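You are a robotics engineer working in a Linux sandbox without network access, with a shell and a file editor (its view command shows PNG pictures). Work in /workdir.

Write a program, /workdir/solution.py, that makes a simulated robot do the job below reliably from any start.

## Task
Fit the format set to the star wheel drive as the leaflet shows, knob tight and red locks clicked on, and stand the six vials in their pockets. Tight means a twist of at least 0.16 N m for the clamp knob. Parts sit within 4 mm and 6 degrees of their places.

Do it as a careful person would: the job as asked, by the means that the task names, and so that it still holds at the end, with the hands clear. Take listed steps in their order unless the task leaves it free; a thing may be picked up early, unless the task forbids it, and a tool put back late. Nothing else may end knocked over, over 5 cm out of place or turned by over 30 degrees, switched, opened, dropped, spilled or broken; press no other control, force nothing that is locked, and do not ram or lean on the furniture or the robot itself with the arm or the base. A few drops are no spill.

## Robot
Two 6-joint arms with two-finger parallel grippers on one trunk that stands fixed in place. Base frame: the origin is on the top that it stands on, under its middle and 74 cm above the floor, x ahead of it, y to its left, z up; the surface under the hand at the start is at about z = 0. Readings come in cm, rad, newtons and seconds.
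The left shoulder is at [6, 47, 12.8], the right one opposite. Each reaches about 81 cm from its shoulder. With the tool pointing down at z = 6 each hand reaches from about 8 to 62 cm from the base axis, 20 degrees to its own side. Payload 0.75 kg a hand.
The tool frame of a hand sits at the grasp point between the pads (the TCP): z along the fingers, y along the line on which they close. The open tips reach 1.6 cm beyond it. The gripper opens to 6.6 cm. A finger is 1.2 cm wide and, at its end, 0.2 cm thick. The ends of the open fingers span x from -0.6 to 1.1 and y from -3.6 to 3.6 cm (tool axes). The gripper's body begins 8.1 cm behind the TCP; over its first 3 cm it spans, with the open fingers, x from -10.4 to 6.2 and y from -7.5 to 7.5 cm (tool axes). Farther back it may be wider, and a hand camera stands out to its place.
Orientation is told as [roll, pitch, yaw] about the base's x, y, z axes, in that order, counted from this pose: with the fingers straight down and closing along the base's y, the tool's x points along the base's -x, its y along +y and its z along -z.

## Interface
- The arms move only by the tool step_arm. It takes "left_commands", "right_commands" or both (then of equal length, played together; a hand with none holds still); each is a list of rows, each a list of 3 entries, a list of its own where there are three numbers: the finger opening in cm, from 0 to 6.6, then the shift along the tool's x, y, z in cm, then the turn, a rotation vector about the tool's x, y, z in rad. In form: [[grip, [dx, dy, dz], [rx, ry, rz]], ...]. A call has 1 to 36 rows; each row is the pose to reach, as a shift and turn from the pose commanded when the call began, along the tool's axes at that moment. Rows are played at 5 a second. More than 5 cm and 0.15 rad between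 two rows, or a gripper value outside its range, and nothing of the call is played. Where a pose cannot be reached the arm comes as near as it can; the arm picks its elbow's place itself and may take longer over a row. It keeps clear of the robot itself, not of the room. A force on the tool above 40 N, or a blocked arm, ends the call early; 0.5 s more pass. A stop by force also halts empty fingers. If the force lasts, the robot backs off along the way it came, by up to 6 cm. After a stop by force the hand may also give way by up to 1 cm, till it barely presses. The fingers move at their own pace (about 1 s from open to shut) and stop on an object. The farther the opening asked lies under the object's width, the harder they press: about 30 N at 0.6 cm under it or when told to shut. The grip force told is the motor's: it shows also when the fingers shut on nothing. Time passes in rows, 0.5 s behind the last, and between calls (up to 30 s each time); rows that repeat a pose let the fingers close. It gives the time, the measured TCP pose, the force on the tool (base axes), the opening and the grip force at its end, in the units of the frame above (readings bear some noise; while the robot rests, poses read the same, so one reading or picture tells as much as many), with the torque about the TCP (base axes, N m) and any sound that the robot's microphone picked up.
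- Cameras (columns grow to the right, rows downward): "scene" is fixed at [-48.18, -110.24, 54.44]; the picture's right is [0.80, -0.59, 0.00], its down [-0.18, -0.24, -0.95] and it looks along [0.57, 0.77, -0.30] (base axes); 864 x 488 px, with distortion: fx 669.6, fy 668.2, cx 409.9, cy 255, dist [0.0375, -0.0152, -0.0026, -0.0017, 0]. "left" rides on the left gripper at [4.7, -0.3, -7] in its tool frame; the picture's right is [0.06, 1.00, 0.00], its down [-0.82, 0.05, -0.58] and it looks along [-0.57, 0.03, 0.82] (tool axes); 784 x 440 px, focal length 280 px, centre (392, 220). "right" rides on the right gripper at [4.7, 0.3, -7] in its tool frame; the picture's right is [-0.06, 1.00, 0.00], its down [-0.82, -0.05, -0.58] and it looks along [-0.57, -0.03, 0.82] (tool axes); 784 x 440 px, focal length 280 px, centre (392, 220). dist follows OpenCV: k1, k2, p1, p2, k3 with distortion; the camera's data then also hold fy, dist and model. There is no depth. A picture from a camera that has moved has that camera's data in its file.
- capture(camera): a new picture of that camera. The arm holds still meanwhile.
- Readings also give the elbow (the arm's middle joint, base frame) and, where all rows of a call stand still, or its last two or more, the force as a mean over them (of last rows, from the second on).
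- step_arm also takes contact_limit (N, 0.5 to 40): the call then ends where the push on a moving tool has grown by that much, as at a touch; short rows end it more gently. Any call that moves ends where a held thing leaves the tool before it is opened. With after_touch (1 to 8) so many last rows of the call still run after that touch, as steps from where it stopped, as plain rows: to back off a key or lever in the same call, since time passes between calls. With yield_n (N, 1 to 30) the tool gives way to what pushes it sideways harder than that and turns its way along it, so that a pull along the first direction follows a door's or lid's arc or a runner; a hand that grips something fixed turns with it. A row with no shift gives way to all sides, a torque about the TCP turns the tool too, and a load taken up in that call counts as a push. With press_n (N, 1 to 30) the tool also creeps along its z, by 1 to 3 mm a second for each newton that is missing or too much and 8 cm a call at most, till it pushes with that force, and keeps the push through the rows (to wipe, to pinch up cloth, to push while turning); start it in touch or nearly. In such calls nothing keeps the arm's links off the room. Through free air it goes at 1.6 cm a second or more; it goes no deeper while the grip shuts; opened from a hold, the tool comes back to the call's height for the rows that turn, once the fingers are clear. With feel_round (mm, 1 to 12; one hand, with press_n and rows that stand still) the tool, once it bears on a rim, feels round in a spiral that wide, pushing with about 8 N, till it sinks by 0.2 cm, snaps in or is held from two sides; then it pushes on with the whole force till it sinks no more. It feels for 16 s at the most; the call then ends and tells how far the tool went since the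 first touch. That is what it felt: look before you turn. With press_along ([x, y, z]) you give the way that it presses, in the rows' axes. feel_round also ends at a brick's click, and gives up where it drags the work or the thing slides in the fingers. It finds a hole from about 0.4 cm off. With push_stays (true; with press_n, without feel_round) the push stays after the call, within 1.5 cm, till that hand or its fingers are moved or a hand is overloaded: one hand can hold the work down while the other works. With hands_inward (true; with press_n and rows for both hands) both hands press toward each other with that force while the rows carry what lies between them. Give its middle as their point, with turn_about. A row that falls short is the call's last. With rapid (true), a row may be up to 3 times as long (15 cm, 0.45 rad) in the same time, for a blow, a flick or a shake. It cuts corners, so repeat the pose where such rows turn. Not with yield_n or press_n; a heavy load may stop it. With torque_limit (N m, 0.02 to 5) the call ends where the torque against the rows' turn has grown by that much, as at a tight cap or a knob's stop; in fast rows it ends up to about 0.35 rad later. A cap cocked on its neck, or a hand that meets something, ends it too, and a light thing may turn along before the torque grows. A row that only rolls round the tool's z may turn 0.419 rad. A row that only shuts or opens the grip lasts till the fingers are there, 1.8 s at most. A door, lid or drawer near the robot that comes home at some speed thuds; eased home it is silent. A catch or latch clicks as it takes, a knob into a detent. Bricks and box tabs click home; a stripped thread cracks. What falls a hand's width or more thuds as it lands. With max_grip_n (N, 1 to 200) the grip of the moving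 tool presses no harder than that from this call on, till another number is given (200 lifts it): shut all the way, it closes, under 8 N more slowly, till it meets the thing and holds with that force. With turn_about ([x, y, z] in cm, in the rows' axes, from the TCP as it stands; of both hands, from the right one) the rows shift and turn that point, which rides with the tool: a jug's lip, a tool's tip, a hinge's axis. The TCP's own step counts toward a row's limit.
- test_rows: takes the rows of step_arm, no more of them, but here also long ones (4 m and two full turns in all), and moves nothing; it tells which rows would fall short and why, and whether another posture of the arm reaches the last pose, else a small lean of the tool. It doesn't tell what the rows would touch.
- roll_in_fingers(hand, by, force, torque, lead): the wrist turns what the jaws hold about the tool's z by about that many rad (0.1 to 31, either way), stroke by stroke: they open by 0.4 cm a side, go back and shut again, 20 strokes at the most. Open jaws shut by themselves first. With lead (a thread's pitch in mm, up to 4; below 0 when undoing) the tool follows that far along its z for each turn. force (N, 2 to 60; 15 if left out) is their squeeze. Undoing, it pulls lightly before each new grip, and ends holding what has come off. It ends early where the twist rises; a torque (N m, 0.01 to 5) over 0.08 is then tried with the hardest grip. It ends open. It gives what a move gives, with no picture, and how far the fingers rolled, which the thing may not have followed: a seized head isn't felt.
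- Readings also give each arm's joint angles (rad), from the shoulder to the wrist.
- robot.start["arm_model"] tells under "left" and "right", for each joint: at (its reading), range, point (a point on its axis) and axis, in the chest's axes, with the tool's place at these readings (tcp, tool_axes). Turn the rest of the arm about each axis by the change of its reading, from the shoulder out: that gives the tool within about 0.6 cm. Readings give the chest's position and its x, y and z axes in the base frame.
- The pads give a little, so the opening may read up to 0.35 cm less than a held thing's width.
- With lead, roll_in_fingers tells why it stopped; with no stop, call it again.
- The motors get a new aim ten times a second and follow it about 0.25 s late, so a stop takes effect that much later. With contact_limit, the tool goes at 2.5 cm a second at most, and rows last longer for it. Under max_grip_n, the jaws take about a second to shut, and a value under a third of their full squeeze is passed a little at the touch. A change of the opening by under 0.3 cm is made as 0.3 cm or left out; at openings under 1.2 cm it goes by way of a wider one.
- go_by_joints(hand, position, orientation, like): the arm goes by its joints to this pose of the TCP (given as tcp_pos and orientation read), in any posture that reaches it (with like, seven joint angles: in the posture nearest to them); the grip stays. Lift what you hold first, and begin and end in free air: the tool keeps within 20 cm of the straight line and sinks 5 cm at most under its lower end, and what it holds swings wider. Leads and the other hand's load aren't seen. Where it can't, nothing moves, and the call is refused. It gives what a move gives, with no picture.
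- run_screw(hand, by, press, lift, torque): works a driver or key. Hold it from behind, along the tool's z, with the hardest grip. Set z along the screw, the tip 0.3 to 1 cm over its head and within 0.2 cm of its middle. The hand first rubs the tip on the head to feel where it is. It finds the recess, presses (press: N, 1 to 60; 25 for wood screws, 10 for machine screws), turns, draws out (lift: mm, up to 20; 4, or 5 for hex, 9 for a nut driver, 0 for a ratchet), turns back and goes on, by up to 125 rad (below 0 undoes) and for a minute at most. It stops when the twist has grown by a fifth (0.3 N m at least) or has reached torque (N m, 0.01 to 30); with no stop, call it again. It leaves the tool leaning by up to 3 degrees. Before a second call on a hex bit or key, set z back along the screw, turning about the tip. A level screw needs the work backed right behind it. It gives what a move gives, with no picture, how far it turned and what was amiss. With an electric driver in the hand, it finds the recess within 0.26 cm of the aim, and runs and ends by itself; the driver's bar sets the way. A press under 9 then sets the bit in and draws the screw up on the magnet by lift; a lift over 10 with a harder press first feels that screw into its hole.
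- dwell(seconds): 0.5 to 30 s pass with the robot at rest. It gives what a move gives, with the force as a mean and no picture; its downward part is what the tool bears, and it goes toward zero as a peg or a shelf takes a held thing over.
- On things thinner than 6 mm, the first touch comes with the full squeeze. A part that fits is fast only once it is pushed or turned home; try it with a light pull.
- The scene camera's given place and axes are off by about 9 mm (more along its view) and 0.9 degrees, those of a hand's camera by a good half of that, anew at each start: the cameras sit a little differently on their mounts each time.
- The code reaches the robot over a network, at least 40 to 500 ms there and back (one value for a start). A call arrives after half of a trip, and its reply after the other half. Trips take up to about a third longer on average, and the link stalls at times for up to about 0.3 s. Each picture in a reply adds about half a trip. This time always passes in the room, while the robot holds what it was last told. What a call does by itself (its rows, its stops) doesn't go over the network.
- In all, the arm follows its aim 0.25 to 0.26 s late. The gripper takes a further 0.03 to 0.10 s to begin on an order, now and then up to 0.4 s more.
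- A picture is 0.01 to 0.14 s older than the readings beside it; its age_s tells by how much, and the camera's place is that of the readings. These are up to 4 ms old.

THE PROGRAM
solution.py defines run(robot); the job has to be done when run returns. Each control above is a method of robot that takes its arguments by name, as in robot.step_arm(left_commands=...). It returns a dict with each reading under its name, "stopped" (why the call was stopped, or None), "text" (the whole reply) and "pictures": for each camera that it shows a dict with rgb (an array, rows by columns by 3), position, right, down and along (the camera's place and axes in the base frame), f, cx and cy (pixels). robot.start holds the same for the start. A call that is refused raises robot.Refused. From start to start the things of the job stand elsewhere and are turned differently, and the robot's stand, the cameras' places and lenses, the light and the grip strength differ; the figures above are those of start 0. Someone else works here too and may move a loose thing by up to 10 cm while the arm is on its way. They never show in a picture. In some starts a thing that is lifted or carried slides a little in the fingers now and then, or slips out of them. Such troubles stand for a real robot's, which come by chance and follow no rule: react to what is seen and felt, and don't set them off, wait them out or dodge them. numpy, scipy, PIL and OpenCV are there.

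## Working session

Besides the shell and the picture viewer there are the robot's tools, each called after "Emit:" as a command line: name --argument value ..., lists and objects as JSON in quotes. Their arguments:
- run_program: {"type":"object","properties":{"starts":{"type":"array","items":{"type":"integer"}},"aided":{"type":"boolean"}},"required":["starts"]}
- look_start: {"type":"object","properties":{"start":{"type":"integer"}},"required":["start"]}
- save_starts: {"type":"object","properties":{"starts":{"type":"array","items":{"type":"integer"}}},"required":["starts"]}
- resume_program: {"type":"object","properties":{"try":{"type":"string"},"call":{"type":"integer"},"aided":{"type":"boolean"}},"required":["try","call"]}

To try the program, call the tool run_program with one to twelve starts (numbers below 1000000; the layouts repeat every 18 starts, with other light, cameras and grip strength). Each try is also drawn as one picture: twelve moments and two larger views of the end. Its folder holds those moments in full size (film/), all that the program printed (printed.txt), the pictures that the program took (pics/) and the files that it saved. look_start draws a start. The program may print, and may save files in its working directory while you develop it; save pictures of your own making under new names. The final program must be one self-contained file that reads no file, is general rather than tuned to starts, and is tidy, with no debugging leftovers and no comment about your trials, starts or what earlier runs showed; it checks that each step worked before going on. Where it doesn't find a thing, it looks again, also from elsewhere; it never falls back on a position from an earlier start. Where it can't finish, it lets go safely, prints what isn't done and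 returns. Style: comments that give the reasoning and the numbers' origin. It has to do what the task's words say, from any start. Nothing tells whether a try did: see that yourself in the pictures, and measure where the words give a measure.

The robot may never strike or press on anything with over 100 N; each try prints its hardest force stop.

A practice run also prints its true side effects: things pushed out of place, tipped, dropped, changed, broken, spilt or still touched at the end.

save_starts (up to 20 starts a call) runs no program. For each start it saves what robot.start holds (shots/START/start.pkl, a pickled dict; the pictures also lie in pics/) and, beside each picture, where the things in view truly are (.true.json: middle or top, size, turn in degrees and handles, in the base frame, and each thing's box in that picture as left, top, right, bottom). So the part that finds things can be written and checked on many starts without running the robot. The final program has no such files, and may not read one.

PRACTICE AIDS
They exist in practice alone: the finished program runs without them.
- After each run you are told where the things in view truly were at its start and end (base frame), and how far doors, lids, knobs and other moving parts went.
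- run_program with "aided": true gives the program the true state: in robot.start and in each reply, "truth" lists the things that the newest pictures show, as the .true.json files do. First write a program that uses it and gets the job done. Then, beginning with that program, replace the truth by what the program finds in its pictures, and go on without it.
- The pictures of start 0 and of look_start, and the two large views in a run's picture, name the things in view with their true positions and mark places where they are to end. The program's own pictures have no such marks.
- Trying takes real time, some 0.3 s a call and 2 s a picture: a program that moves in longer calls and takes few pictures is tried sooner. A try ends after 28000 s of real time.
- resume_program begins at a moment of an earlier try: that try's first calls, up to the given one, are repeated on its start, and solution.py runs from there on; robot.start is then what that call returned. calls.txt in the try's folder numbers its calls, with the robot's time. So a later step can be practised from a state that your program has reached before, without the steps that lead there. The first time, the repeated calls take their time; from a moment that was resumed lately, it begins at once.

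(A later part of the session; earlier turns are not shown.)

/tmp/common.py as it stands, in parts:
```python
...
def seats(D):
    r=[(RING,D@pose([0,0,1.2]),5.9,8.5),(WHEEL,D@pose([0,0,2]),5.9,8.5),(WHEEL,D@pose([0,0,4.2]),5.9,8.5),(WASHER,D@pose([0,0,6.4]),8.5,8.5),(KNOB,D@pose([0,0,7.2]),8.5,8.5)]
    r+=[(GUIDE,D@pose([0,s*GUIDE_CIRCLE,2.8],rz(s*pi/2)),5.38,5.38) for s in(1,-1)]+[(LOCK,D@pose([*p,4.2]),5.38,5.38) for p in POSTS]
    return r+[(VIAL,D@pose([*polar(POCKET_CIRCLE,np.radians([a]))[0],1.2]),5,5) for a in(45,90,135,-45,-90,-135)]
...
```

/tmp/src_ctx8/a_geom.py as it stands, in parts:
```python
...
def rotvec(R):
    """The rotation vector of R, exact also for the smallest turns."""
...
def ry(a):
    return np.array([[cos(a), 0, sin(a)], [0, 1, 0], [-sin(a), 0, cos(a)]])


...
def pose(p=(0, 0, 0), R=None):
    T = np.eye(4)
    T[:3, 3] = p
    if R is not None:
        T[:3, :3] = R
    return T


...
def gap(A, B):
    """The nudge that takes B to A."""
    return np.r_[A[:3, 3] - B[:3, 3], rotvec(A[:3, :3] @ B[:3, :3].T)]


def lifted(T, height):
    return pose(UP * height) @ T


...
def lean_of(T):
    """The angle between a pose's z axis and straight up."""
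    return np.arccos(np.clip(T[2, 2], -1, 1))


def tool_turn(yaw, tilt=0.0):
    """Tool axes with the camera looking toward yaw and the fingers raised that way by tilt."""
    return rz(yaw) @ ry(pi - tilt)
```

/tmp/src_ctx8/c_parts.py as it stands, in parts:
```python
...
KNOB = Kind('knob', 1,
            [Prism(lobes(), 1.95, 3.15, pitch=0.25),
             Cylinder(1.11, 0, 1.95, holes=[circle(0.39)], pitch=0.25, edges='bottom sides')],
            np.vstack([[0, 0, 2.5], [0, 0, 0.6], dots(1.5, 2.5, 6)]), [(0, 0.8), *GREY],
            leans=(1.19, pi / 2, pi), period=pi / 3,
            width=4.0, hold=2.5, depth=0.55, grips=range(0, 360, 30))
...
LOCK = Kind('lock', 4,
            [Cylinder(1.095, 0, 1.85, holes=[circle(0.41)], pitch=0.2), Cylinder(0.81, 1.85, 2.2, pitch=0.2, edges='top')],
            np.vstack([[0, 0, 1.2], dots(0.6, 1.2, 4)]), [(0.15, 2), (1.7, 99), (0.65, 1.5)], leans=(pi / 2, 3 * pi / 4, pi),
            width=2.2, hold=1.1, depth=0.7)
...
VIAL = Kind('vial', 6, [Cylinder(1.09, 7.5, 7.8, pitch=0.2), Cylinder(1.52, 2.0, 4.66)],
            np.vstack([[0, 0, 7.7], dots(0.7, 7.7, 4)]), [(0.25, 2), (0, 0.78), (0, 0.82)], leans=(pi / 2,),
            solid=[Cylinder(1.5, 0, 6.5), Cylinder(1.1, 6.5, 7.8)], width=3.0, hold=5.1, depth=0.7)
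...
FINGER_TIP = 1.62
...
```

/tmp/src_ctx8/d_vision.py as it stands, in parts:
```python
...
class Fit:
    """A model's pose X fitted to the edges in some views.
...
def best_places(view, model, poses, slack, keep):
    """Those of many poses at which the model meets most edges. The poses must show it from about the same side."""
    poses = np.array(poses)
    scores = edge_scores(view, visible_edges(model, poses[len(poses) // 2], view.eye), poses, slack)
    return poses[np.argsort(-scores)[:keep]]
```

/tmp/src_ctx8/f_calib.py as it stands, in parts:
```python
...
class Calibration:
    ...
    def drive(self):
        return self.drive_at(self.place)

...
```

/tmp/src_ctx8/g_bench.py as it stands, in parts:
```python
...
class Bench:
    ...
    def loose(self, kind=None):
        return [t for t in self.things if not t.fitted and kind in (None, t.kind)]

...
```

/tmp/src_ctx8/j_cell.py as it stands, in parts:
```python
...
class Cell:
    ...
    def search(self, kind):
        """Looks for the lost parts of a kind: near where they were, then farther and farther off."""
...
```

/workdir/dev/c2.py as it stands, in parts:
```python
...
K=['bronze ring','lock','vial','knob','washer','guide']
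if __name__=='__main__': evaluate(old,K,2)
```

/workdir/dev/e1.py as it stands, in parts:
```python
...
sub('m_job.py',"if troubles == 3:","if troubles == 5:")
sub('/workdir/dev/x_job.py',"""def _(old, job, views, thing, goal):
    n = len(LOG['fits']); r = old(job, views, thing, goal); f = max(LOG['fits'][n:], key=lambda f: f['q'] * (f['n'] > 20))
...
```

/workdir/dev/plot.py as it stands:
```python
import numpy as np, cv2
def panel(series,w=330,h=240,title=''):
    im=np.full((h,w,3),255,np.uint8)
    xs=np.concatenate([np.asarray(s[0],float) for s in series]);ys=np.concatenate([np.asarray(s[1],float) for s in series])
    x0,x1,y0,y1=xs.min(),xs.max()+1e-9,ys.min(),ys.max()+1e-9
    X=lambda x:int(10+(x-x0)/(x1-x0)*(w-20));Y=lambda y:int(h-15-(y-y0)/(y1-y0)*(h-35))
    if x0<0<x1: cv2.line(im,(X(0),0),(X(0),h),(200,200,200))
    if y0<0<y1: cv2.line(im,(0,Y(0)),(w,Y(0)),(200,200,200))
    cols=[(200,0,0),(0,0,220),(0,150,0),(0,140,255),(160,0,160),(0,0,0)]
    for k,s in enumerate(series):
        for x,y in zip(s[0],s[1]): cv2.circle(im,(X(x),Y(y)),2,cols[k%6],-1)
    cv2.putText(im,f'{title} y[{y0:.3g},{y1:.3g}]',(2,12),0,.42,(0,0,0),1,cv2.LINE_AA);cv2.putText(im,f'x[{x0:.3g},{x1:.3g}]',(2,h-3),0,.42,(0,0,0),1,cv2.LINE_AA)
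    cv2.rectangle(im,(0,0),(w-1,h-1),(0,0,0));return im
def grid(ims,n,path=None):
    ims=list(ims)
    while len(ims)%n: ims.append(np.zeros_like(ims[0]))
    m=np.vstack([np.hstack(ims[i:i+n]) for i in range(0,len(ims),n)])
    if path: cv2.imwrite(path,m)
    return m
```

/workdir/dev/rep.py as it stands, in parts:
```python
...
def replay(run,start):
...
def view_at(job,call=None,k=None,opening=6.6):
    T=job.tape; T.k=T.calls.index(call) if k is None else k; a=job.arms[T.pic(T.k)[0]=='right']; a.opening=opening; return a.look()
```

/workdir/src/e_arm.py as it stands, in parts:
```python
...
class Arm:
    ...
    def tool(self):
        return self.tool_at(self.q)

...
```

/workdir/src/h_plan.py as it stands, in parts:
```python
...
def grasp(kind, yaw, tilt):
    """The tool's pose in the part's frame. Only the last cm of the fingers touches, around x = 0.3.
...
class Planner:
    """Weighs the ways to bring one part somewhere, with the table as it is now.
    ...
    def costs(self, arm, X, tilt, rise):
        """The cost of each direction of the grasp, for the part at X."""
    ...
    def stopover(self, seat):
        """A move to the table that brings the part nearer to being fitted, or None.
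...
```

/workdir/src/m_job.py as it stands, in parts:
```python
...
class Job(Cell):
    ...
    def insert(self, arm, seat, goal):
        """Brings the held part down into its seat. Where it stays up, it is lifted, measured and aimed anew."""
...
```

```bash
cd /workdir && cat src/c_parts.py; grep -n "def seats_on" -B22 -A28 src/*.py | cut -d- -f3- | cut -c1-160
```

```text
# ---------------------------------------------------------------- the parts
# Sizes were measured from close pictures, to about 0.1 mm. The drive's frame has its origin on the
# table under the shaft, and its y toward a guide.

PLATE_TOP = 1.2
SHAFT_TOP, STUD_TOP = 6.3, 8.5         # the shaft's last 0.4 cm are a chamfer
KNOB_START, KNOB_HOME = 8.0, 7.25      # where the knob's thread takes, and where it meets the washer
KNOB_PITCH = 0.125
POST_SHOULDER, POST_TOP = 2.78, 5.38
POSTS = rectangle(5.78, 7.4)
PLATE = ([Prism(rectangle(9.09, 12.36), 0, PLATE_TOP, pitch=1.2, edges='top'),
          Prism(rectangle(0.697, 0.697), PLATE_TOP, SHAFT_TOP - 0.4, pitch=0.45),
          Cylinder(0.386, SHAFT_TOP, STUD_TOP, edges='top sides')]
         + [Cylinder(0.797, PLATE_TOP, POST_SHOULDER, c, pitch=0.45) for c in POSTS]
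         + [Cylinder(0.392, POST_SHOULDER, POST_TOP, c, edges='top sides') for c in POSTS]
         + [Cylinder(0.2, PLATE_TOP, PLATE_TOP + 0.04, c, edges='top') for c in rectangle(8.03, 11.34)])
POCKET_CIRCLE, GUIDE_CIRCLE = 6.41, 9.39


def star(outer=6.81, pocket=1.65):
    """A wheel's outline: eight round pockets in a disc, the first one on the x axis."""
    mouth = np.arccos((outer ** 2 + POCKET_CIRCLE ** 2 - pocket ** 2) / (2 * outer * POCKET_CIRCLE))
    lip = np.arccos((outer ** 2 - POCKET_CIRCLE ** 2 - pocket ** 2) / (2 * POCKET_CIRCLE * pocket))
    one = np.vstack([polar(pocket, np.linspace(-lip, lip - 2 * pi, 13)) + [POCKET_CIRCLE, 0],
                     polar(outer, np.linspace(mouth, pi / 4 - mouth, 4)[1:-1])])
    return np.vstack([one @ rz(k * pi / 4)[:2, :2].T for k in range(8)])


def band(n):
    """A guide's outline, with the origin in the middle of the band and x away from the wheel."""
    angles = np.linspace(-0.978, 0.978, n)
    return np.vstack([polar(10.71, angles), polar(8.07, angles[::-1])]) - [GUIDE_CIRCLE, 0]


def lobes():
    angles = np.arange(72) * 2 * pi / 72
    return polar((1.98 + 0.17 * cos(6 * angles))[:, None], angles)


def dots(radius, z, n, first=0.0):
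    return np.c_[polar(radius, first + np.arange(n) * 2 * pi / n), np.full(n, z)]


class Kind:
    """A kind of part. Its frame has the origin under its middle, and z up as it is fitted.

    model gives its edges and solid its bulk; it looks the same after a turn by period (0: after any turn).
    The points in marks show its colour: ranges of brightness, red to green and blue to green, each against
    the table's grey, and for white parts of brightness against the surroundings.
    leans are the angles of its axis at which it may lie besides upright.
    The fingers take it where it is width wide, at the height hold, which lies depth behind their tips;
    they come from one of the directions in grips.
    """

    def __init__(self, name, count, model, marks, colour, leans=(), period=0.0, solid=None,
                 width=0, hold=0, depth=0, grips=range(0, 360, 15)):
        self.name, self.count, self.model, self.solid = name, count, model, solid or model
        self.marks, self.colour, self.leans, self.period = marks, np.array(colour), leans, period
        self.width, self.hold, self.depth, self.grips = width, hold, depth, np.radians(grips)
        self.skin = np.vstack([prism.skin() for prism in self.solid])
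        self.height, self.radius = self.skin[:, 2].max(), norm(self.skin[:, :2], axis=1).max()

    def lowest(self, X):
        points = apply(X, self.skin)
        return points[points[:, 2].argmin()]


GREY = [(0.85, 1.25), (0.72, 1.2)]
PROPPED = (0.3, 0.5)     # a flat part with one edge on the plate or the board

RING = Kind('bronze ring', 1, [Cylinder(2.2, 0, 0.8, holes=[circle(1.03)], pitch=0.25)],
            dots(1.6, 0.7, 8), [(0.2, 2), (1.2, 1.9), (0, 0.72)], leans=PROPPED,
            width=4.4, hold=0.47, depth=0.35)
WASHER = Kind('washer', 1, [Cylinder(1.89, 0, 0.8, holes=[circle(0.43)], pitch=0.2)],
              dots(1.15, 0.7, 6), [(0.3, 3), *GREY], leans=PROPPED,
              width=3.8, hold=0.47, depth=0.35)
WHEEL = Kind('star wheel', 2,
             [Prism(star(), 0, 0.79, pitch=0.5), Cylinder(2.05, 0.79, 2.2, holes=[rectangle(0.72, 0.72)])],
             np.vstack([dots(1.5, 2.1, 4), dots(5.8, 0.7, 8, pi / 8)]), [(0.2, 2), (0, 0.85), (1.3, 9)], period=pi / 2,
             width=4.1, hold=1.55, depth=0.55)
GUIDE = Kind('guide', 2,
             [Prism(band(33), 0, 1.4, [circle(0.41, (7.4 - GUIDE_CIRCLE, y), 16) for y in (-5.78, 5.78)])],
             np.c_[polar(GUIDE_CIRCLE, np.array([0, -0.85, 0.85, -0.5, 0.5, -0.25, 0.25])) - [GUIDE_CIRCLE, 0], [1.4] * 7],
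             [(0.7, 3), *GREY, (1.1, 99)], period=2 * pi,
             width=2.64, hold=0.8, depth=0.55, grips=(45, 65, 90, 115, 135, 225, 245, 270, 295, 315))
# On its side the knob rests on two lobes, alone or with the edge of its boss, which gives 68 degrees.
# The boss runs out into the head without an edge.
KNOB = Kind('knob', 1,
            [Prism(lobes(), 1.95, 3.15, pitch=0.25),
             Cylinder(1.11, 0, 1.95, holes=[circle(0.39)], pitch=0.25, edges='bottom sides')],
            np.vstack([[0, 0, 2.5], [0, 0, 0.6], dots(1.5, 2.5, 6)]), [(0, 0.8), *GREY],
            leans=(1.19, pi / 2, pi), period=pi / 3,
            width=4.0, hold=2.5, depth=0.55, grips=range(0, 360, 30))
# A lock can come to rest on the 45 degree chamfer of its top.
LOCK = Kind('lock', 4,
            [Cylinder(1.095, 0, 1.85, holes=[circle(0.41)], pitch=0.2), Cylinder(0.81, 1.85, 2.2, pitch=0.2, edges='top')],
            np.vstack([[0, 0, 1.2], dots(0.6, 1.2, 4)]), [(0.15, 2), (1.7, 99), (0.65, 1.5)], leans=(pi / 2, 3 * pi / 4, pi),
            width=2.2, hold=1.1, depth=0.7)
# Of a vial only the cap and the label have clear edges; the rest is glass.
VIAL = Kind('vial', 6, [Cylinder(1.09, 7.5, 7.8, pitch=0.2), Cylinder(1.52, 2.0, 4.66)],
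            np.vstack([[0, 0, 7.7], dots(0.7, 7.7, 4)]), [(0.25, 2), (0, 0.78), (0, 0.82)], leans=(pi / 2,),
            solid=[Cylinder(1.5, 0, 6.5), Cylinder(1.1, 6.5, 7.8)], width=3.0, hold=5.1, depth=0.7)
KINDS = [WHEEL, GUIDE, RING, LOCK, VIAL, KNOB, WASHER]     # those that are hardest to mistake come first

# What else stands on the table: the leaflet, an A3 card that leans back 25 degrees on a stand (its
# frame lies at the middle of its foot), and a black board.
LEAFLET_TOP = 29.7 * np.array([sin(0.44), 0, cos(0.44)])
LEAFLET = [Wires([([0, -21, 0.2], [0, 21, 0.2], 40)] + [([0, y, 0.2], LEAFLET_TOP + [0, y, 0], 25) for y in (-21, 21)])]
LEAFLET_BULK = [Prism([[0, 0], [20, 0], [14, 27.5], [12.6, 27.5]], -21, 21)]   # drawn from the side
BOARD = Kind('board', 1,
             [Prism(rectangle(11, 4), 0, 1.2, pitch=0.8), Cylinder(0.95, 1.2, 1.75, (7.5, 0)), Cylinder(0.38, 1.2, 1.75)],
             np.c_[np.vstack([[[-3, 0], [3, 0]], rectangle(10, 3), rectangle(5, 3)]), [1.2] * 10],
             [(0, 0.7), *GREY], period=2 * pi)

# The corners of a finger's outline as its own camera sees it, in tool axes, with y counted from the pad.
FINGER_OUTLINE = np.array([[1.58, 1.81, -2.2], [0.83, 0.17, 1.6], [0.83, -0.03, 1.63], [-0.18, 0.0, 1.62],
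                           [-1.86, 0.46, -3.0]])
FINGER_TIP = 1.62


def finger_model(opening):
    lines = []
    for side in (-1, 1):
        knuckle, tip_outer, tip_near, tip_far, root = (FINGER_OUTLINE + [0, opening / 2, 0]) * [1, side, 1]
        lines += [(tip_outer, knuckle, 20), (tip_near, tip_far, 8), (tip_far, root, 20)]
    return [Wires(lines)]


@functools.cache
def hand_points(opening):
    """Points on the hand in tool axes, each with the room that it needs. The body is as the task gives it."""
    rows = []
    for z in (FINGER_TIP, 1.0, 0.3, -0.5, -1.3, -2.2, -3.3, -4.5, -6):
        back = FINGER_TIP - z
        for x in np.linspace(-0.2 - 0.36 * back, 0.85 + 0.2 * back, 3):
            for y in (0, min(0.2 + 0.43 * back, 3)):
                rows += [[x, side * (opening / 2 + y), z, 0.06 * back] for side in (-1, 1)]
    for x in np.linspace(-10.4, 6.2, 8):
        for y in np.linspace(-1, 1, 7) * (7.5 if abs(x) < 4 else 3):
            rows += [[x, y, z, 0.7] for z in (-8.1, -11.1, -14)]
    rows += [[0, 0, z, 6] for z in (-17, -20)]
    return np.array(rows)


# ---------------------------------------------------------------- what stands where

class Thing:
    """A part. While it is lost, X is where it was last known to be, or None."""

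    def __init__(self, kind, X=None):
        self.kind, self.X = kind, X
        self.lost, self.sought, self.fitted = X is None, False, False

    @property
    def middle(self):
        return apply(self.X, UP * self.kind.height / 2)


class Seat:
    """Where a part goes on the drive. It is brought in above top, and meets the fit at mouth."""

    def __init__(self, kind, X, mouth, top=None):
        self.kind, self.X, self.mouth, self.top = kind, X, mouth, top or mouth
        self.thing = None


src/g_bench.py:23:def seats_on(drive):
    """The seats in the leaflet's order."""
    seats = [Seat(kind, lifted(drive, z), SHAFT_TOP, STUD_TOP) for kind, z in ((RING, PLATE_TOP), (WHEEL, 2.0), (WHEEL, 4.2))]
    seats += [Seat(WASHER, lifted(drive, 6.4), STUD_TOP), Seat(KNOB, lifted(drive, KNOB_START), STUD_TOP)]
    seats += [Seat(GUIDE, drive @ pose([0, side * GUIDE_CIRCLE, 2.8], rz(side * pi / 2)), POST_TOP) for side in (1, -1)]
    seats += [Seat(LOCK, drive @ pose([*post, 4.2]), POST_TOP) for post in POSTS]
    pockets = polar(POCKET_CIRCLE, np.radians([45, 90, 135, -45, -90, -135]))
    return seats + [Seat(VIAL, drive @ pose([*pocket, PLATE_TOP]), 5.0) for pocket in pockets]


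class Body:
    """Something in the way: prisms at a pose, and the room to be left around them."""

    def __init__(self, prisms, X, room=0.0):
        self.prisms, self.X, self.room, self.back = prisms, X, room, inv(X)
        corners = np.vstack([np.c_[p.a, np.full(len(p.a), z)] for p in prisms for z in (p.z0, p.z1)])
        self.low, self.high = corners.min(0), corners.max(0)

    def clearance(self, points, needs):
        """The least gap to points that need so much room each; gaps over 3 cm don't matter."""
        local = apply(self.back, points)
        reach = (needs + self.room + 3)[:, None]
        near = ((local > self.low - reach) & (local < self.high + reach)).all(1)
        if not near.any():
            return 3.0
        return min((prism.distance(local[near]) - needs[near]).min() for prism in self.prisms) - self.room


class Bench:
```

```bash
cd /workdir/dev && cat > /tmp/h1.py <<'E'
import sys; sys.path.insert(0,'/workdir/dev')
from rep import *
def scan(job,call,kind,hold,wide=np.arange(-2,2.01,0.25)):
    v=view_at(job,call,opening=kind.width-0.2); pad=pose([0.3,0,FINGER_TIP-kind.depth]); out=[]
    for p0 in wide:
        poses=[v.tool@pose([x,0,z])@pad@pose(R=ry(p0+dp))@inv(pad)@hold for x in np.arange(-1,1.1,.2) for z in np.arange(-.8,1.3,.2) for dp in (-.08,0,.08)]
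        f=max((Fit([v],kind.model,X,[0.2,0.1,0.2,0.02,0.1,0.03],[],axes=v.tool[:3,:3]) for X in best_places(v,kind.model,poses,3,3)),key=lambda f:f.quality)
        out.append(f); print(call,f'p0 {p0:.2f} q {f.quality:.2f} n {f.count} lean {lean_of(f.X):.2f}',f.X[:3,3].round(2),gap(inv(v.tool)@f.X,hold).round(2))
    return v,out
def hold_for(job,call,kind):
    v=view_at(job,call); tilt=np.arcsin(-v.tool[2,0]*-1); R=v.tool[:3,:3]
    best=min(((norm(rotvec(tool_turn(y,t).T@R)),y,t) for y in np.arange(-pi,pi,.02) for t in np.radians(np.arange(-50,51,10))))
    print('grasp',best); return inv(grasp(kind,best[1],best[2]))
if __name__=='__main__':
    job=replay(34,307); print(job.bench.drive[:3,3]); H=hold_for(job,604,VIAL)
    v,o=scan(job,604,VIAL,H,np.arange(-.5,.51,.25))
    v,o=scan(job,619,VIAL,H)
    job=replay(34,301); print(job.bench.drive[:3,3]); H=hold_for(job,441,LOCK)
    scan(job,441,LOCK,H,[-.25,0,.25]); scan(job,446,LOCK,H,np.arange(-1,1.01,.25))
E
python3 /tmp/h1.py
```

```text
[37.94 -4.02  0.  ]
grasp (np.float64(0.01045265841730438), np.float64(-2.3415926535897924), np.float64(-0.5235987755982988))
604 p0 -0.50 q 0.40 n 71 lean 0.38 [ 31.44 -10.67   7.43] [-2.09  0.16 -2.17 -0.01 -0.37 -0.02]
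604 p0 -0.25 q 0.58 n 33 lean 0.09 [32.81 -9.02  6.44] [-0.72 -0.03 -0.24  0.   -0.09  0.  ]
604 p0 0.00 q 0.88 n 31 lean 0.04 [33.05 -8.83  6.68] [-0.34  0.01 -0.3  -0.   -0.04  0.  ]
604 p0 0.25 q 0.85 n 31 lean 0.06 [33.6  -8.26  6.68] [ 0.35 -0.    0.09  0.    0.07  0.  ]
604 p0 0.50 q 0.36 n 73 lean 0.38 [35.22 -6.59  7.38] [ 2.72 -0.02  0.64  0.    0.38  0.  ]
619 p0 -2.00 q 0.26 n 90 lean 1.90 [ 30.26 -10.39   7.7 ] [ 0.28 -0.01 -7.24  0.   -1.92  0.  ]
619 p0 -1.75 q 0.26 n 70 lean 1.71 [ 29.44 -11.29   8.5 ] [-0.35  0.03 -8.55 -0.   -1.73  0.  ]
619 p0 -1.50 q 0.32 n 95 lean 1.57 [ 29.06 -11.54   6.17] [-1.94 -0.03 -6.79  0.01 -1.59  0.02]
619 p0 -1.25 q 0.32 n 97 lean 1.24 [ 29.01 -11.48   4.87] [-2.61 -0.08 -5.68  0.01 -1.26  0.01]
619 p0 -1.00 q 0.30 n 98 lean 1.00 [ 29.28 -11.32   4.1 ] [-2.75  0.02 -4.87 -0.01 -1.03 -0.01]
619 p0 -0.75 q 0.26 n 102 lean 0.77 [ 29.34 -11.17   2.83] [-3.28 -0.02 -3.71 -0.   -0.79 -0.  ]
619 p0 -0.50 q 0.36 n 81 lean 0.37 [30.8  -9.87  1.31] [-2.41  0.12 -1.39 -0.02 -0.39 -0.02]
619 p0 -0.25 q 0.34 n 44 lean 0.20 [31.02 -9.44  1.42] [-1.95 -0.03 -1.25  0.   -0.22  0.01]
619 p0 0.00 q 0.28 n 34 lean 0.04 [31.77 -8.71  1.5 ] [-1.02 -0.01 -0.77  0.   -0.05  0.  ]
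619 p0 0.25 q 0.33 n 41 lean 0.18 [34.08 -6.51  1.58] [ 1.74  0.08  0.81 -0.    0.16 -0.  ]
619 p0 0.50 q 0.26 n 81 lean 0.59 [34.89 -5.71  3.12] [ 3.52  0.06  0.09 -0.01  0.57  0.  ]
619 p0 0.75 q 0.34 n 97 lean 0.81 [35.71 -4.83  4.12] [ 5.06  0.01 -0.14  0.    0.79  0.  ]
619 p0 1.00 q 0.33 n 100 lean 0.96 [36.06 -4.47  4.46] [ 5.68 -0.   -0.17 -0.    0.94 -0.  ]
619 p0 1.25 q 0.53 n 83 lean 1.58 [35.66 -4.91  6.25] [ 6.09 -0.01 -2.01 -0.01  1.56  0.  ]
619 p0 1.50 q 0.60 n 83 lean 1.60 [35.68 -4.93  6.4 ] [ 6.17  0.01 -2.13 -0.01  1.58  0.01]
619 p0 1.75 q 0.54 n 83 lean 1.64 [35.71 -4.96  6.62] [ 6.29  0.05 -2.32 -0.01  1.62  0.01]
619 p0 2.00 q 0.34 n 99 lean 1.96 [35.29 -5.15  8.71] [ 7.   -0.14 -4.33  0.01  1.94 -0.01]
[37.952 -4.001  0.   ]
grasp (np.float64(0.013496562464072442), np.float64(0.2584073464102099), np.float64(0.3490658503988659))
441 p0 -0.25 q 0.74 n 50 lean 0.02 [ 43.55 -11.6    6.52] [ 0.23 -0.03  0.16  0.    0.02 -0.  ]
441 p0 0.00 q 0.75 n 49 lean 0.03 [ 43.55 -11.6    6.52] [ 0.23 -0.03  0.16  0.    0.02 -0.  ]
441 p0 0.25 q 0.75 n 48 lean 0.03 [ 43.55 -11.6    6.51] [ 0.23 -0.03  0.16  0.    0.03 -0.  ]
446 p0 -1.00 q 0.40 n 58 lean 0.87 [ 44.79 -11.15   5.25] [-1.12 -0.06  0.28 -0.   -0.85 -0.  ]
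446 p0 -0.75 q 0.31 n 56 lean 0.62 [ 44.52 -11.2    4.87] [-0.73 -0.04  0.54 -0.   -0.6  -0.  ]
446 p0 -0.50 q 0.57 n 57 lean 0.36 [ 43.76 -11.37   4.92] [-0.02 -0.01  0.21  0.   -0.34 -0.  ]
446 p0 -0.25 q 0.58 n 57 lean 0.36 [ 43.77 -11.37   4.89] [-0.02 -0.01  0.25  0.   -0.34 -0.  ]
446 p0 0.00 q 0.43 n 52 lean 0.08 [ 43.81 -11.4    4.65] [ 0.04 -0.05  0.48 -0.01 -0.06  0.  ]
446 p0 0.25 q 0.46 n 53 lean 0.47 [ 43.64 -11.44   5.25] [-0.01 -0.05 -0.15 -0.01  0.49  0.02]
446 p0 0.50 q 0.51 n 62 lean 0.51 [ 44.3  -11.17   4.85] [-0.53  0.04  0.48 -0.07  0.53  0.09]
446 p0 0.75 q 0.35 n 39 lean 0.66 [ 43.7  -11.48   4.97] [ 0.04 -0.1   0.13  0.    0.68 -0.  ]
446 p0 1.00 q 0.25 n 74 lean 1.05 [ 42.13 -11.81   5.64] [ 1.3  -0.02 -1.06  0.    1.07 -0.  ]
```

```bash
cd /workdir/dev && cat ../src/z_log.py 2>/dev/null | head -120; ls; cat build.sh; cat ed.py
```

```text
ba1.pkl
ba2.pkl
build.sh
c1.py
c1a.txt
c1b.txt
c2.py
c3.py
c4.py
data.py
e1.py
ed.py
f1.py
f2.py
final.sh
g1.py
g2.py
g3.py
g4.py
g5.py
g6.py
g7.py
g8.py
g8a.txt
g8b.txt
guard2.pkl
guardD.pkl
k1.py
k2.py
k3.py
k4.py
k5.py
k6.py
kin.py
lib.py
mkres.py
old
p1.py
plot.py
pv.py
q1.py
q2.py
q3.py
q4.py
q5.py
q6.py
q7.py
rep.py
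res6.txt
res7a.txt
res7b.txt
res7c.txt
sim.py
sm.py
t2.py
t20.py
t21.py
t22.py
t23.py
t24.py
t25.py
t3.py
t4.py
t5.py
t6.py
t7.py
t8.py
t9.py
util.py
v1.py
w1.py
x_drop.py
x_ins.py
x_jd.py
x_job.py
x_pr.py
x_probe.py
x_survey.py
z_log.py
#!/bin/bash
# usage: build.sh experiment.py  -> solution.py with logging
cd /workdir; cat src/[a-y]_*.py ${1:+dev/$1} dev/z_log.py > solution.py; python3 -m py_compile solution.py
def sub(f,a,b,n=1):
    f='/workdir/src/'+f if '/' not in f else f
    s=open(f).read(); assert s.count(a)>=1,(f,a); open(f,'w').write(s.replace(a,b) if n==0 else s.replace(a,b,n))
def between(f,a,b,new):
    "replaces from the start of a up to the start of b (b=None: to the end)"
    f='/workdir/src/'+f if '/' not in f else f
    s=open(f).read(); i=s.index(a); j=len(s) if b is None else s.index(b,i+1); open(f,'w').write(s[:i]+new+s[j:])
```

```bash
cd /workdir/dev && cat x_job.py; cat sm.py; cat g7.py | head -30
```

```text
# ---- tracing
MM = np.array([10, 10, 10, 57.3, 57.3, 57.3])
def traced(cls, name):
    def deco(f):
        old = getattr(cls, name) if cls else globals()[name]
        def new(*a, **k): return f(old, *a, **k)
        setattr(cls, name, new) if cls else globals().__setitem__(name, new)
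    return deco
def now(): return next(c[2]['time_s'] for c in LOG['calls'][::-1] if 'time_s' in c[2])
def V(a): return '[' + ' '.join('%.1f' % x for x in a) + ']'
def snap(job):
    LOG.setdefault('snap', []).append(dict(call=ROBOT.n, things=[(t.kind.name, t.X, t.lost, t.fitted) for t in job.bench.things], seats=[(s.X, job.bench.things.index(s.thing) if s.thing else None) for s in job.seats],
        board=job.bench.board, leaflet=job.bench.leaflet, place=job.calibration.place, arms=[(a.errors, a.grey, a.lag, a.grip, a.biases[-9:]) for a in job.arms], out=job.out.name))
@traced(Job, 'survey')
def _(old, job):
    old(job); LOG['cal'] = (job.calibration.place, [a.errors for a in job.arms]); globals()['JOB'] = job
    print('survey t%.0f cpu%.0f' % (now(), time.process_time()), V(job.calibration.place * [1, 1, 57.3]), 'missing', [t.kind.name for t in job.bench.things if t.lost])
@traced(Job, 'fill')
def _(old, job, seat):
    snap(job); print('== %s call %d t%.0f' % (seat.kind.name, ROBOT.n, now())); return old(job, seat)
@traced(Job, 'search')
def _(old, job, kind):
    n = ROBOT.caps; before = {t: t.X for t in job.bench.loose(kind) if t.lost}; old(job, kind)
    print(' search', kind.name, ROBOT.caps - n, 'pics', ['LOST' if t.lost else (V(t.middle), 'lean %.0f' % (57.3 * lean_of(t.X)), 'was', X is not None and V(X[:3, 3])) for t, X in before.items()])
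@traced(Job, 'take')
def _(old, job, m, *a):
    X = m.thing.X; n = ROBOT.n
    try: old(job, m, *a)
    finally: print(' take c%d p%d %s %s tilt %.0f cost %.0f at %s to %s seen %s' % (n, ROBOT.caps, m.thing.kind.name[:5], m.arm.name[0], np.arccos(-m.grasp[2, 2]) * 57.3, m.cost, V(X[:3, 3]), V(m.goal[:3, 3]), V(gap(m.thing.X, X) * MM)), 'down', V(gap(m.arm.tool, m.thing.X @ m.grasp)[:3] * 10), 'open', m.arm.opening)
@traced(Job, 'check_hold')
def _(old, job, arm):
    H = arm.hold; n = len(LOG['fits'])
    try: return old(job, arm)
    finally: print('  hold p%d q%s' % (ROBOT.caps, ' '.join('%.2f' % f['q'] for f in LOG['fits'][n:n + 1] + sorted(LOG['fits'][n + 1:], key=lambda f: -f['q'])[:1])), V(gap(arm.hold, H) * MM), 'open', arm.opening, 'z %.2f' % arm.held[2, 3])
@traced(Job, 'aim')
def _(old, job, view, seat, goal):
    r = old(job, view, seat, goal); f = LOG['fits'][-1]; print('  aim q%.2f n%d' % (f['q'], f['n']), V((gap(r, goal) * MM)[[0, 1, 5]])); return r
TRACE = []
@traced(Job, 'descend')
def _(old, job, arm, seat, goal):
    TRACE.clear(); TRACE.append(goal); h = V(gap(arm.held, goal) * MM)
    try: return old(job, arm, seat, goal)
    finally: print('  descend from', h, ' '.join(TRACE[1:]), 'end', V(gap(arm.held, goal) * MM)); TRACE.clear()
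for name in ('sink', 'rub'):
    @traced(Arm, name)
    def _(old, arm, *a, name=name):
        r = old(arm, *a)
        if TRACE: TRACE.append('%s%.2f' % (name[0].upper() if name == 'rub' else '', arm.held[2, 3]) + (V(gap(arm.held, TRACE[0])[:2] * 10) if len(TRACE) == 1 or name == 'rub' else ''))
        return r
@traced(Job, 'click')
def _(old, job, arm, *a):
    n = ROBOT.n; r = old(job, arm, *a); print('  click', r, ROBOT.n - n, 'pushes', repr(arm.heard), 'z %.2f' % arm.held[2, 3]); return r
ROLLS = []
@traced(Arm, 'roll')
def _(old, arm, angle, *a, **k):
    r = old(arm, angle, *a, **k); ROLLS.append(('|' if angle < 0 else '%.2f%s@%.1f' % (arm.twist, 'S' * bool(r['stopped']), arm.q[5]))); return r
@traced(Job, 'screw')
def _(old, job, move, X):
    arm = move.arm; ROLLS.clear(); r = old(move, X); print('  screw', r, ' '.join(ROLLS), repr(arm.heard)); return r
@traced(Job, 'true_up')
def _(old, job, arm, goal):
    a = gap(arm.held, goal); n = ROBOT.n; old(arm, goal); print('  true', V(a[:3] * 10), ROBOT.n - n, V(gap(arm.held, goal)[:3] * 10))
@traced(Job, 'seen_at')
def _(old, job, view, thing, *a):
    n = len(LOG['fits']); r = old(job, view, thing, *a); f = max(LOG['fits'][n:], key=lambda f: f['q'] * (f['n'] > 20))
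    print('  %s p%d %s q%.2f n%d' % ('near' if a else 'seen', ROBOT.caps, 'MISSING' * (r is None), f['q'], f['n']), V(gap(f['X'], thing.X) * MM))
    return r
@traced(Job, 'finish')
def _(old, job):
    old(job); print('end t%.0f cpu%.0f' % (now(), time.process_time()), 'heard', [(i, c[2]['heard']) for i, c in enumerate(LOG['calls']) if c[2].get('heard')])
"""short summary of a run: python3 sm.py RUN [start] [-v]"""
import sys,glob,re
run=int(sys.argv[1]); st=sys.argv[2] if len(sys.argv)>2 else '*'
for d in sorted(glob.glob(f'/workdir/runs/{run:03d}_start{st}')):
    print('####',d.split('/')[-1]); out=[]
    for l in open(d+'/out.txt'):
        l=l.rstrip()
        if l.startswith('=='): out.append('|'+l.split()[1][:4]+l.split()[-2])
        elif l.startswith(' take'): w=l.split(); out.append('T'+w[3][:2]+w[4 if w[4] in 'lr' else 5])
        elif l.startswith('  descend'): out.append('d'+'R'*l.count('R'))
        elif l.startswith('  hold'):
            v=[float(x) for x in re.search(r'\[(.*?)\]',l).group(1).split()]
            if max(map(abs,v[:3]))>3.5 or max(map(abs,v[3:5]))>4: out.append('H'+l.split()[1]+str(v).replace(',',''))
        elif l.startswith('  aim'):
            v=[float(x) for x in re.search(r'\[(.*?)\]',l).group(1).split()]
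            if max(map(abs,v[:2]))>1.2: out.append('A'+str(v).replace(',',''))
        elif l.startswith('  true'): out.append('t'+l.split(']')[1].split()[0])
        elif l.startswith('  seen') or l.startswith('  near'):
            v=[float(x) for x in re.search(r'\[(.*?)\]',l).group(1).split()]
            if 'MISS' in l or max(map(abs,v[:3]))>3: out.append('\n'+l+'\n')
        elif l.startswith('  click'): out.append('c'+l.split()[1][0]+l.split()[2])
        elif l.startswith('  screw'): out.append('screw '+l.split()[1]+' %d strokes '%l.count('|')+' '.join(l.split()[-4:]))
        elif l.startswith('end'): out.append('\n'+re.sub(r"\(\d+, 'snap'\),? ?",'.',l)[:300])
        else: out.append('\n'+l[:200]+'\n')
    print(re.sub(r' *\n[ \n]*','\n ',' '.join(out)).strip())
from lib import *
import sys
def views_of(L,job,idx):
    out=[]
    for i in idx:
        v=getview(L,i); v.arm=job.arms[v.meta['hand']=='right']; v.q=v.meta['q']; v.opening=v.meta['opening']; v.i=i; out.append(v.arm.place(v))
    return out
if __name__=='__main__':
  for st,kind,p,first in (('23',WHEEL,[35,9.1,2.2],206),('28',GUIDE,[21.6,2.7,1.3],76),('33',LOCK,[16,-10.5,1.3],195)):
    L=load(23,st); job=restore(L,-1); b=job.bench; p=np.array(p)
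    V=[v for v in views_of(L,job,range(first,len(L['views']))) if v.shows(v.project(p[None]))[0] and b.in_sight(p[None],v.eye)[0]][:9]
    for v in V:
        t0=time.time(); F=[f for f in scan(v,b,kind) if norm(Thing(kind,f.X).middle-p)<4]
        print(st,v.i,round(norm(v.eye-p)),'%.1fs'%(time.time()-t0),[(Thing(kind,f.X).middle.round(1).tolist(),round(lean_of(f.X)*57.3),round(f.quality,2),f.count) for f in F[:2]])
```

```bash
cd /workdir/dev && cat > /tmp/s1.py <<'E'
from lib import *
import re,collections
S=collections.defaultdict(list)
for d in sorted(glob.glob('/workdir/runs/0[23]*_start*/out.txt')):
    if int(d.split('/')[-2][:3])<24: continue
    kind=None
    for l in open(d):
        if l.startswith(' take'):
            w=l.split(); kind=w[3]; tilt=float(re.search(r'tilt (\S+)',l).group(1)); q=None
        elif l.startswith('  hold') and q is None: q=float(l.split()[2][1:])
        elif l.startswith('  descend') and kind in('vial','lock'): S[kind,tilt].append((l.count('R'),q))
for k in sorted(S):
    a=np.array(S[k],float); print(k,len(a),'rub share %.2f'%(a[:,0]>0).mean(),'q',np.percentile(a[:,1],[0,10,50]))
E
PYTHONPATH=. python3 /tmp/s1.py
cat > /tmp/s2.py <<'E'
from rep import *
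job=replay(34,307); b=job.bench
for s in job.seats[:-1]:
    t=min((t for t in b.things if t.kind is s.kind and not t.fitted and not (t.kind is VIAL and t.X[0,3]>64)),key=lambda t:0); t.X,t.fitted,t.lost,s.thing=s.X,True,False,t
    if s.kind is KNOB: t.X=lifted(s.X,-.75)
t=b.loose(VIAL)[0]; print(t.X[:3,3]); P=Planner(job.arms,b,t); s=job.seats[-1]; arm=job.arms[1]
for tilt in np.radians(np.arange(-40,41,10)):
    print(round(tilt*57.3),round(3*tilt**2,2),P.costs(arm,t.X,tilt,5.0).min().round(2),P.costs(arm,s.X,tilt,s.top+.8-1.2).min().round(2))
m=P.stopover(s); print(m and (m.cost,m.goal[:3,3]))
E
PYTHONPATH=. python3 /tmp/s2.py
```

```text
Traceback (most recent call last):
  File "/tmp/s1.py", line 1, in <module>
    from lib import *
  File "/workdir/dev/lib.py", line 2, in <module>
    exec(''.join(open(f).read() for f in sorted(glob.glob('/workdir/src/[a-y]_*.py'))))
    ~~~~^^^^^^^^^^^^^^^^^^^^^^^^^^^^^^^^^^^^^^^^^^^^^^^^^^^^^^^^^^^^^^^^^^^^^^^^^^^^^^^
  File "<string>", line 13, in <module>
ModuleNotFoundError: No module named 'cv2'
Traceback (most recent call last):
  File "/tmp/s2.py", line 1, in <module>
    from rep import *
  File "/workdir/dev/rep.py", line 2, in <module>
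    from lib import *
  File "/workdir/dev/lib.py", line 2, in <module>
    exec(''.join(open(f).read() for f in sorted(glob.glob('/workdir/src/[a-y]_*.py'))))
    ~~~~^^^^^^^^^^^^^^^^^^^^^^^^^^^^^^^^^^^^^^^^^^^^^^^^^^^^^^^^^^^^^^^^^^^^^^^^^^^^^^^
  File "<string>", line 13, in <module>
ModuleNotFoundError: No module named 'cv2'
```

```bash
cd /workdir/dev && cp /tmp/s1.py s1.py && cp /tmp/s2.py s2.py && python3 s1.py; python3 s2.py
```

```text
('lock', -40.0) 2 rub share 0.00 q [0.36  0.413 0.625]
('lock', -30.0) 1 rub share 0.00 q [0.95 0.95 0.95]
('lock', -20.0) 4 rub share 0.25 q [0.83  0.851 0.905]
('lock', -10.0) 2 rub share 0.50 q [0.76  0.765 0.785]
('lock', 0.0) 117 rub share 0.09 q [0.59 0.64 0.73]
('lock', 10.0) 26 rub share 0.23 q [0.68  0.71  0.745]
('lock', 20.0) 26 rub share 0.19 q [0.68  0.715 0.79 ]
('lock', 40.0) 10 rub share 0.40 q [0.76  0.778 0.905]
('vial', -40.0) 5 rub share 0.20 q [0.67  0.686 0.72 ]
('vial', -30.0) 1 rub share 0.00 q [0.74 0.74 0.74]
('vial', -20.0) 3 rub share 0.00 q [0.72  0.734 0.79 ]
('vial', -10.0) 17 rub share 0.00 q [0.68 0.72 0.74]
('vial', 0.0) 30 rub share 0.13 q [0.59  0.649 0.72 ]
('vial', 10.0) 128 rub share 0.05 q [0.38 0.65 0.72]
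('vial', 20.0) 64 rub share 0.12 q [nan nan nan]
('vial', 30.0) 14 rub share 0.07 q [0.66  0.683 0.72 ]
('vial', 40.0) 3 rub share 0.00 q [0.65  0.652 0.66 ]
[ 65.135 -30.319   0.004]
-40 1.46 2.38 12.55
-30 0.82 2.65 8.57
-20 0.37 4.71 6.93
-10 0.09 inf 6.56
0 0.0 inf 7.17
10 0.09 inf 5.65
20 0.37 inf 5.39
30 0.82 inf 6.71
40 1.46 2.92 9.81
(np.float64(11.44687302229327), array([ 38. , -25.5,   0. ]))
```

```bash
cd /workdir/dev && cat z_log.py | head -70; cat ../src/j_cell.py
```

```text
# ---- development logging
import pickle, time, traceback
LOG = dict(calls=[], fits=[], views=[], notes=[])
class Logged:
    def __init__(s, robot):
        s._r = robot; s.start = robot.start; s.Refused = robot.Refused; s.n = 0; s.caps = 0; s.truth = robot.start.get('truth')
        LOG['start'] = s.strip(robot.start)
    def strip(s, r):
        r = dict(r); r['pictures'] = {c: {k: v for k, v in p.items() if k != 'rgb'} for c, p in r.get('pictures', {}).items()}; return r
    def __getattr__(s, name):
        def call(**k):
            r = getattr(s._r, name)(**k); s.n += 1; s.caps += len(r.get('pictures', {}))
            if r.get('truth') and r.get('pictures'): s.truth = r['truth']
            LOG['calls'].append((name, k, s.strip(r)))
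            if r.get('stopped'): print('   [call', s.n, name, 'stopped:', r['stopped'], ']')
            return r
        return call
_look = Arm.look
def look(self):
    v = _look(self); v.id = len(LOG['views'])
    LOG['views'].append(dict(hand=self.name, pic=self.robot.caps - 1, call=self.robot.n, camera=v.camera, tool=v.tool, q=v.q, opening=self.opening, truth=self.robot.truth)); return v
Arm.look = look
_fit = Fit.__init__
def fit_init(self, views, model, guess, sigma, *a, **k):
    _fit(self, views, model, guess, sigma, *a, **k)
    name = next((n for n, m in globals().items() if m is model or (isinstance(m, Kind) and m.model is model)), None)
    if name and all(hasattr(v, 'id') for v in views):
        LOG['fits'].append(dict(views=[v.id for v in views], cams=[v.camera for v in views], model=name, guess=guess, sigma=sigma, X=self.X, q=self.quality, n=self.count))
Fit.__init__ = fit_init
_run = run
def run(robot):
    import builtins; out = open('out.txt', 'w'); globals()['print'] = lambda *a, **k: builtins.print(*a, file=out, flush=True)
    np.set_printoptions(precision=1, suppress=True, linewidth=200, formatter={'float': lambda x: '%.1f' % x})
    t = time.time(); r = Logged(robot); globals()['ROBOT'] = r
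    try:
        _run(r)
    except Exception:
        print(traceback.format_exc()[-1500:])
    finally:
        pickle.dump(LOG, open('log.pkl', 'wb')); builtins.print('real', round(time.time() - t), 's; cpu', round(time.process_time()), 'calls', r.n, 'pics', r.caps)
# ---------------------------------------------------------------- looking around

# Looks at the drive for calibration: distance, turn from the arm's own bearing, tilt, and row in the picture.
# They differ widely in posture, so that each joint's error shows.
DRIVE_LOOKS = [(36, -0.4, 0.1, 100), (30, 0, 0.3, 90), (24, 0.6, 0.25, 120), (24, -1.0, 0, 90),
               (22, -0.5, 0.45, 110), (22, 0.1, 0.15, 70), (28, 0.9, 0, 130), (26, -1.3, 0.35, 100)]


class Cell:
    """The two arms at the table: getting about, and finding out where everything is."""

    def __init__(self, robot):
        self.arms = [Arm(robot, 'left'), Arm(robot, 'right')]
        self.calibration = Calibration(self.arms)
        self.bench = Bench(self.arms, self.calibration)
        self.out = None                # the arm that is away from its rest; only one is at a time
        self.lookout = None

    # -- getting about

    @staticmethod
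    def rest_pose(arm):
        return pose(arm.shoulder + [26, 0, 13], tool_turn(0))

    def travel(self, arm, goal, rise=0.0, opening=None):
        """Takes an arm to goal on a clear way, after the other one has gone to its rest."""
        if self.out not in (None, arm):
            self.travel(self.out, self.rest_pose(self.out))
        self.out = arm
        if opening:
            arm.grip = opening
        bodies = self.bench.bodies(without=arm.load)
        if arm.load:
            # A part may slide down in the fingers on its way, so it passes 2 cm higher over the knob's place.
            bodies.append(Body([Cylinder(KNOB.radius, 0, KNOB_HOME + KNOB.height + 2)], self.bench.drive))
        path = way_to(arm, bodies, goal, rise)
        if path is None:
            # Every place can be reached from the rest pose, though not always from every other.
            arm.follow(way_to(arm, bodies, self.rest_pose(arm), rise) or [])
            path = way_to(arm, bodies, goal)
        if path is None:
            raise Trouble(f'the {arm.name} arm has no clear way')
        arm.follow(path)

    # -- finding the drive

    def look_at_drive(self, arm, distance, turn, tilt, row):
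        """A picture of the drive, or, until it is found, of the table's middle between the arms."""
        found = self.calibration.place is not None
        middle = self.bench.drive[:3, 3] + UP * 2 if found else np.array([34, 0, 1.2])
        bearing = heading(middle - arm.shoulder)
        # Where the arm is too short, the hand stays farther back and looks more ahead.
        for k in range(30):
            T = viewpoint(arm, middle, distance, bearing - arm.side * turn * 0.9 ** k, tilt + 0.05 * k, row + 6 * k)
            if arm.reaches(T):
                break
        arm.follow(arm.swing(arm.q, arm.joints_for(T)))
        view = arm.look()
        self.calibration.add_fingers(view)
        arm.place(view)
        # The grids span what the errors still allow: a few degrees at the wrist are 6 cm on the table.
        sightings = sum(s[0] is arm for s in self.calibration.sightings)
        reach, pitch, turns = (12, 0.7, 6) if not found else (6, 0.6, 3) if sightings < 2 else (1.2, 0.3, 1)
        centre = self.bench.drive if found else pose(middle * [1, 1, 0])
        steps = np.arange(-reach, reach + 0.01, pitch)
        poses = [nudge(centre, [x, y, 0, 0, 0, 0.05 * k]) for x in steps for y in steps for k in range(-turns, turns + 1)]
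        fit = max((Fit([view], PLATE, X, [1.5] * 3 + [0.05] * 3, spreads=(6, 4, 3, 3, 2, 1.5, 1))
                   for X in best_places(view, PLATE, poses, 4, 12 if sightings < 2 else 4)), key=lambda f: f.quality)
        if fit.quality > 0.6:
            self.calibration.add_drive(view, fit)
        return view

    def calibrate(self):
        """Finds the drive and the arms' errors. All these poses are well above everything on the table."""
        views = []
        for arm in self.arms:
            arm.follow(arm.swing(arm.q, arm.joints_for(self.rest_pose(arm))))
        for arm in self.arms:
            for k, look in enumerate(DRIVE_LOOKS * 2):
                sightings = sum(s[0] is arm for s in self.calibration.sightings)
                if k >= len(DRIVE_LOOKS) and sightings >= 6:
                    break
                views.append(self.look_at_drive(arm, *look))
            else:
                raise Trouble('the drive is not to be seen')
            if arm is self.arms[0]:
                arm.follow(arm.swing(arm.q, arm.joints_for(self.rest_pose(arm))))
        self.out = self.arms[1]
        return [view.arm.place(view) for view in views]

    # -- finding the parts

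    def look_at(self, wanted, most, earlier=()):
        """Pictures of the wanted spots, from above."""
        views = []
        for arm, T in self.lookout.plan(wanted, most, earlier):
            self.travel(arm, T, opening=OPEN)
            views.append(arm.look())
        return views

    def survey(self):
        """Finds the drive, the leaflet, the board and the parts."""
        bench, views = self.bench, self.calibrate()
        # The leaflet stands behind the drive.
        bench.leaflet = max((Fit(views, LEAFLET, bench.drive @ pose([x, 0, 0]), [2, 2, 0.05, 0.002, 0.002, 0.05],
                                 spreads=(8, 6, 4, 3, 2, 1.5, 1)) for x in (15, 17, 19, 21)), key=lambda fit: fit.quality).X
        self.lookout = Lookout(bench, [views[0], views[-1]])
        seen = [self.lookout.covered(view, view.camera) for view in views]
        for arm in self.arms:
            # Most of what a camera sees of the table is bare.
            arm.grey = np.median(np.vstack([view.sample(view.project(self.lookout.spots[covered])[None])[0]
                                            for view, covered in zip(views, seen) if view.arm is arm and covered.any()]), 0)
        views += self.look_at(~np.any(seen, 0), 12)
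        boards = [fit for view in views for fit in scan(view, bench, BOARD)]
        if boards:
            bench.board = max(boards, key=lambda fit: fit.quality ** 3 * fit.count).X
        for kind in KINDS:
            update(bench, views, kind)

    def search(self, kind):
        """Looks for the lost parts of a kind: near where they were, then farther and farther off."""
        views, spots = [], self.lookout.spots
        for radius, most in ((5, 1), (13, 2), (13, 2), (30, 5), (200, 14)):
            lost = [t for t in self.bench.loose(kind) if t.lost]
            if lost:
                near = [norm(spots - t.X[:3, 3], axis=1) < radius + t.X[2, 3] for t in lost if t.X is not None]
                if near or radius > 100:
                    new = self.look_at(np.any(near, 0) if radius < 100 else np.ones(len(spots), bool), most, views)
                    update(self.bench, new, kind)
                    views += new
        # A part must be somewhere: if it has been sought in vain before, the likeliest sighting gets a close look.
        if any(t.lost and t.sought for t in self.bench.loose(kind)):
            update(self.bench, views, kind, LIKELY)
        for thing in self.bench.loose(kind):
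            thing.sought = thing.lost
```

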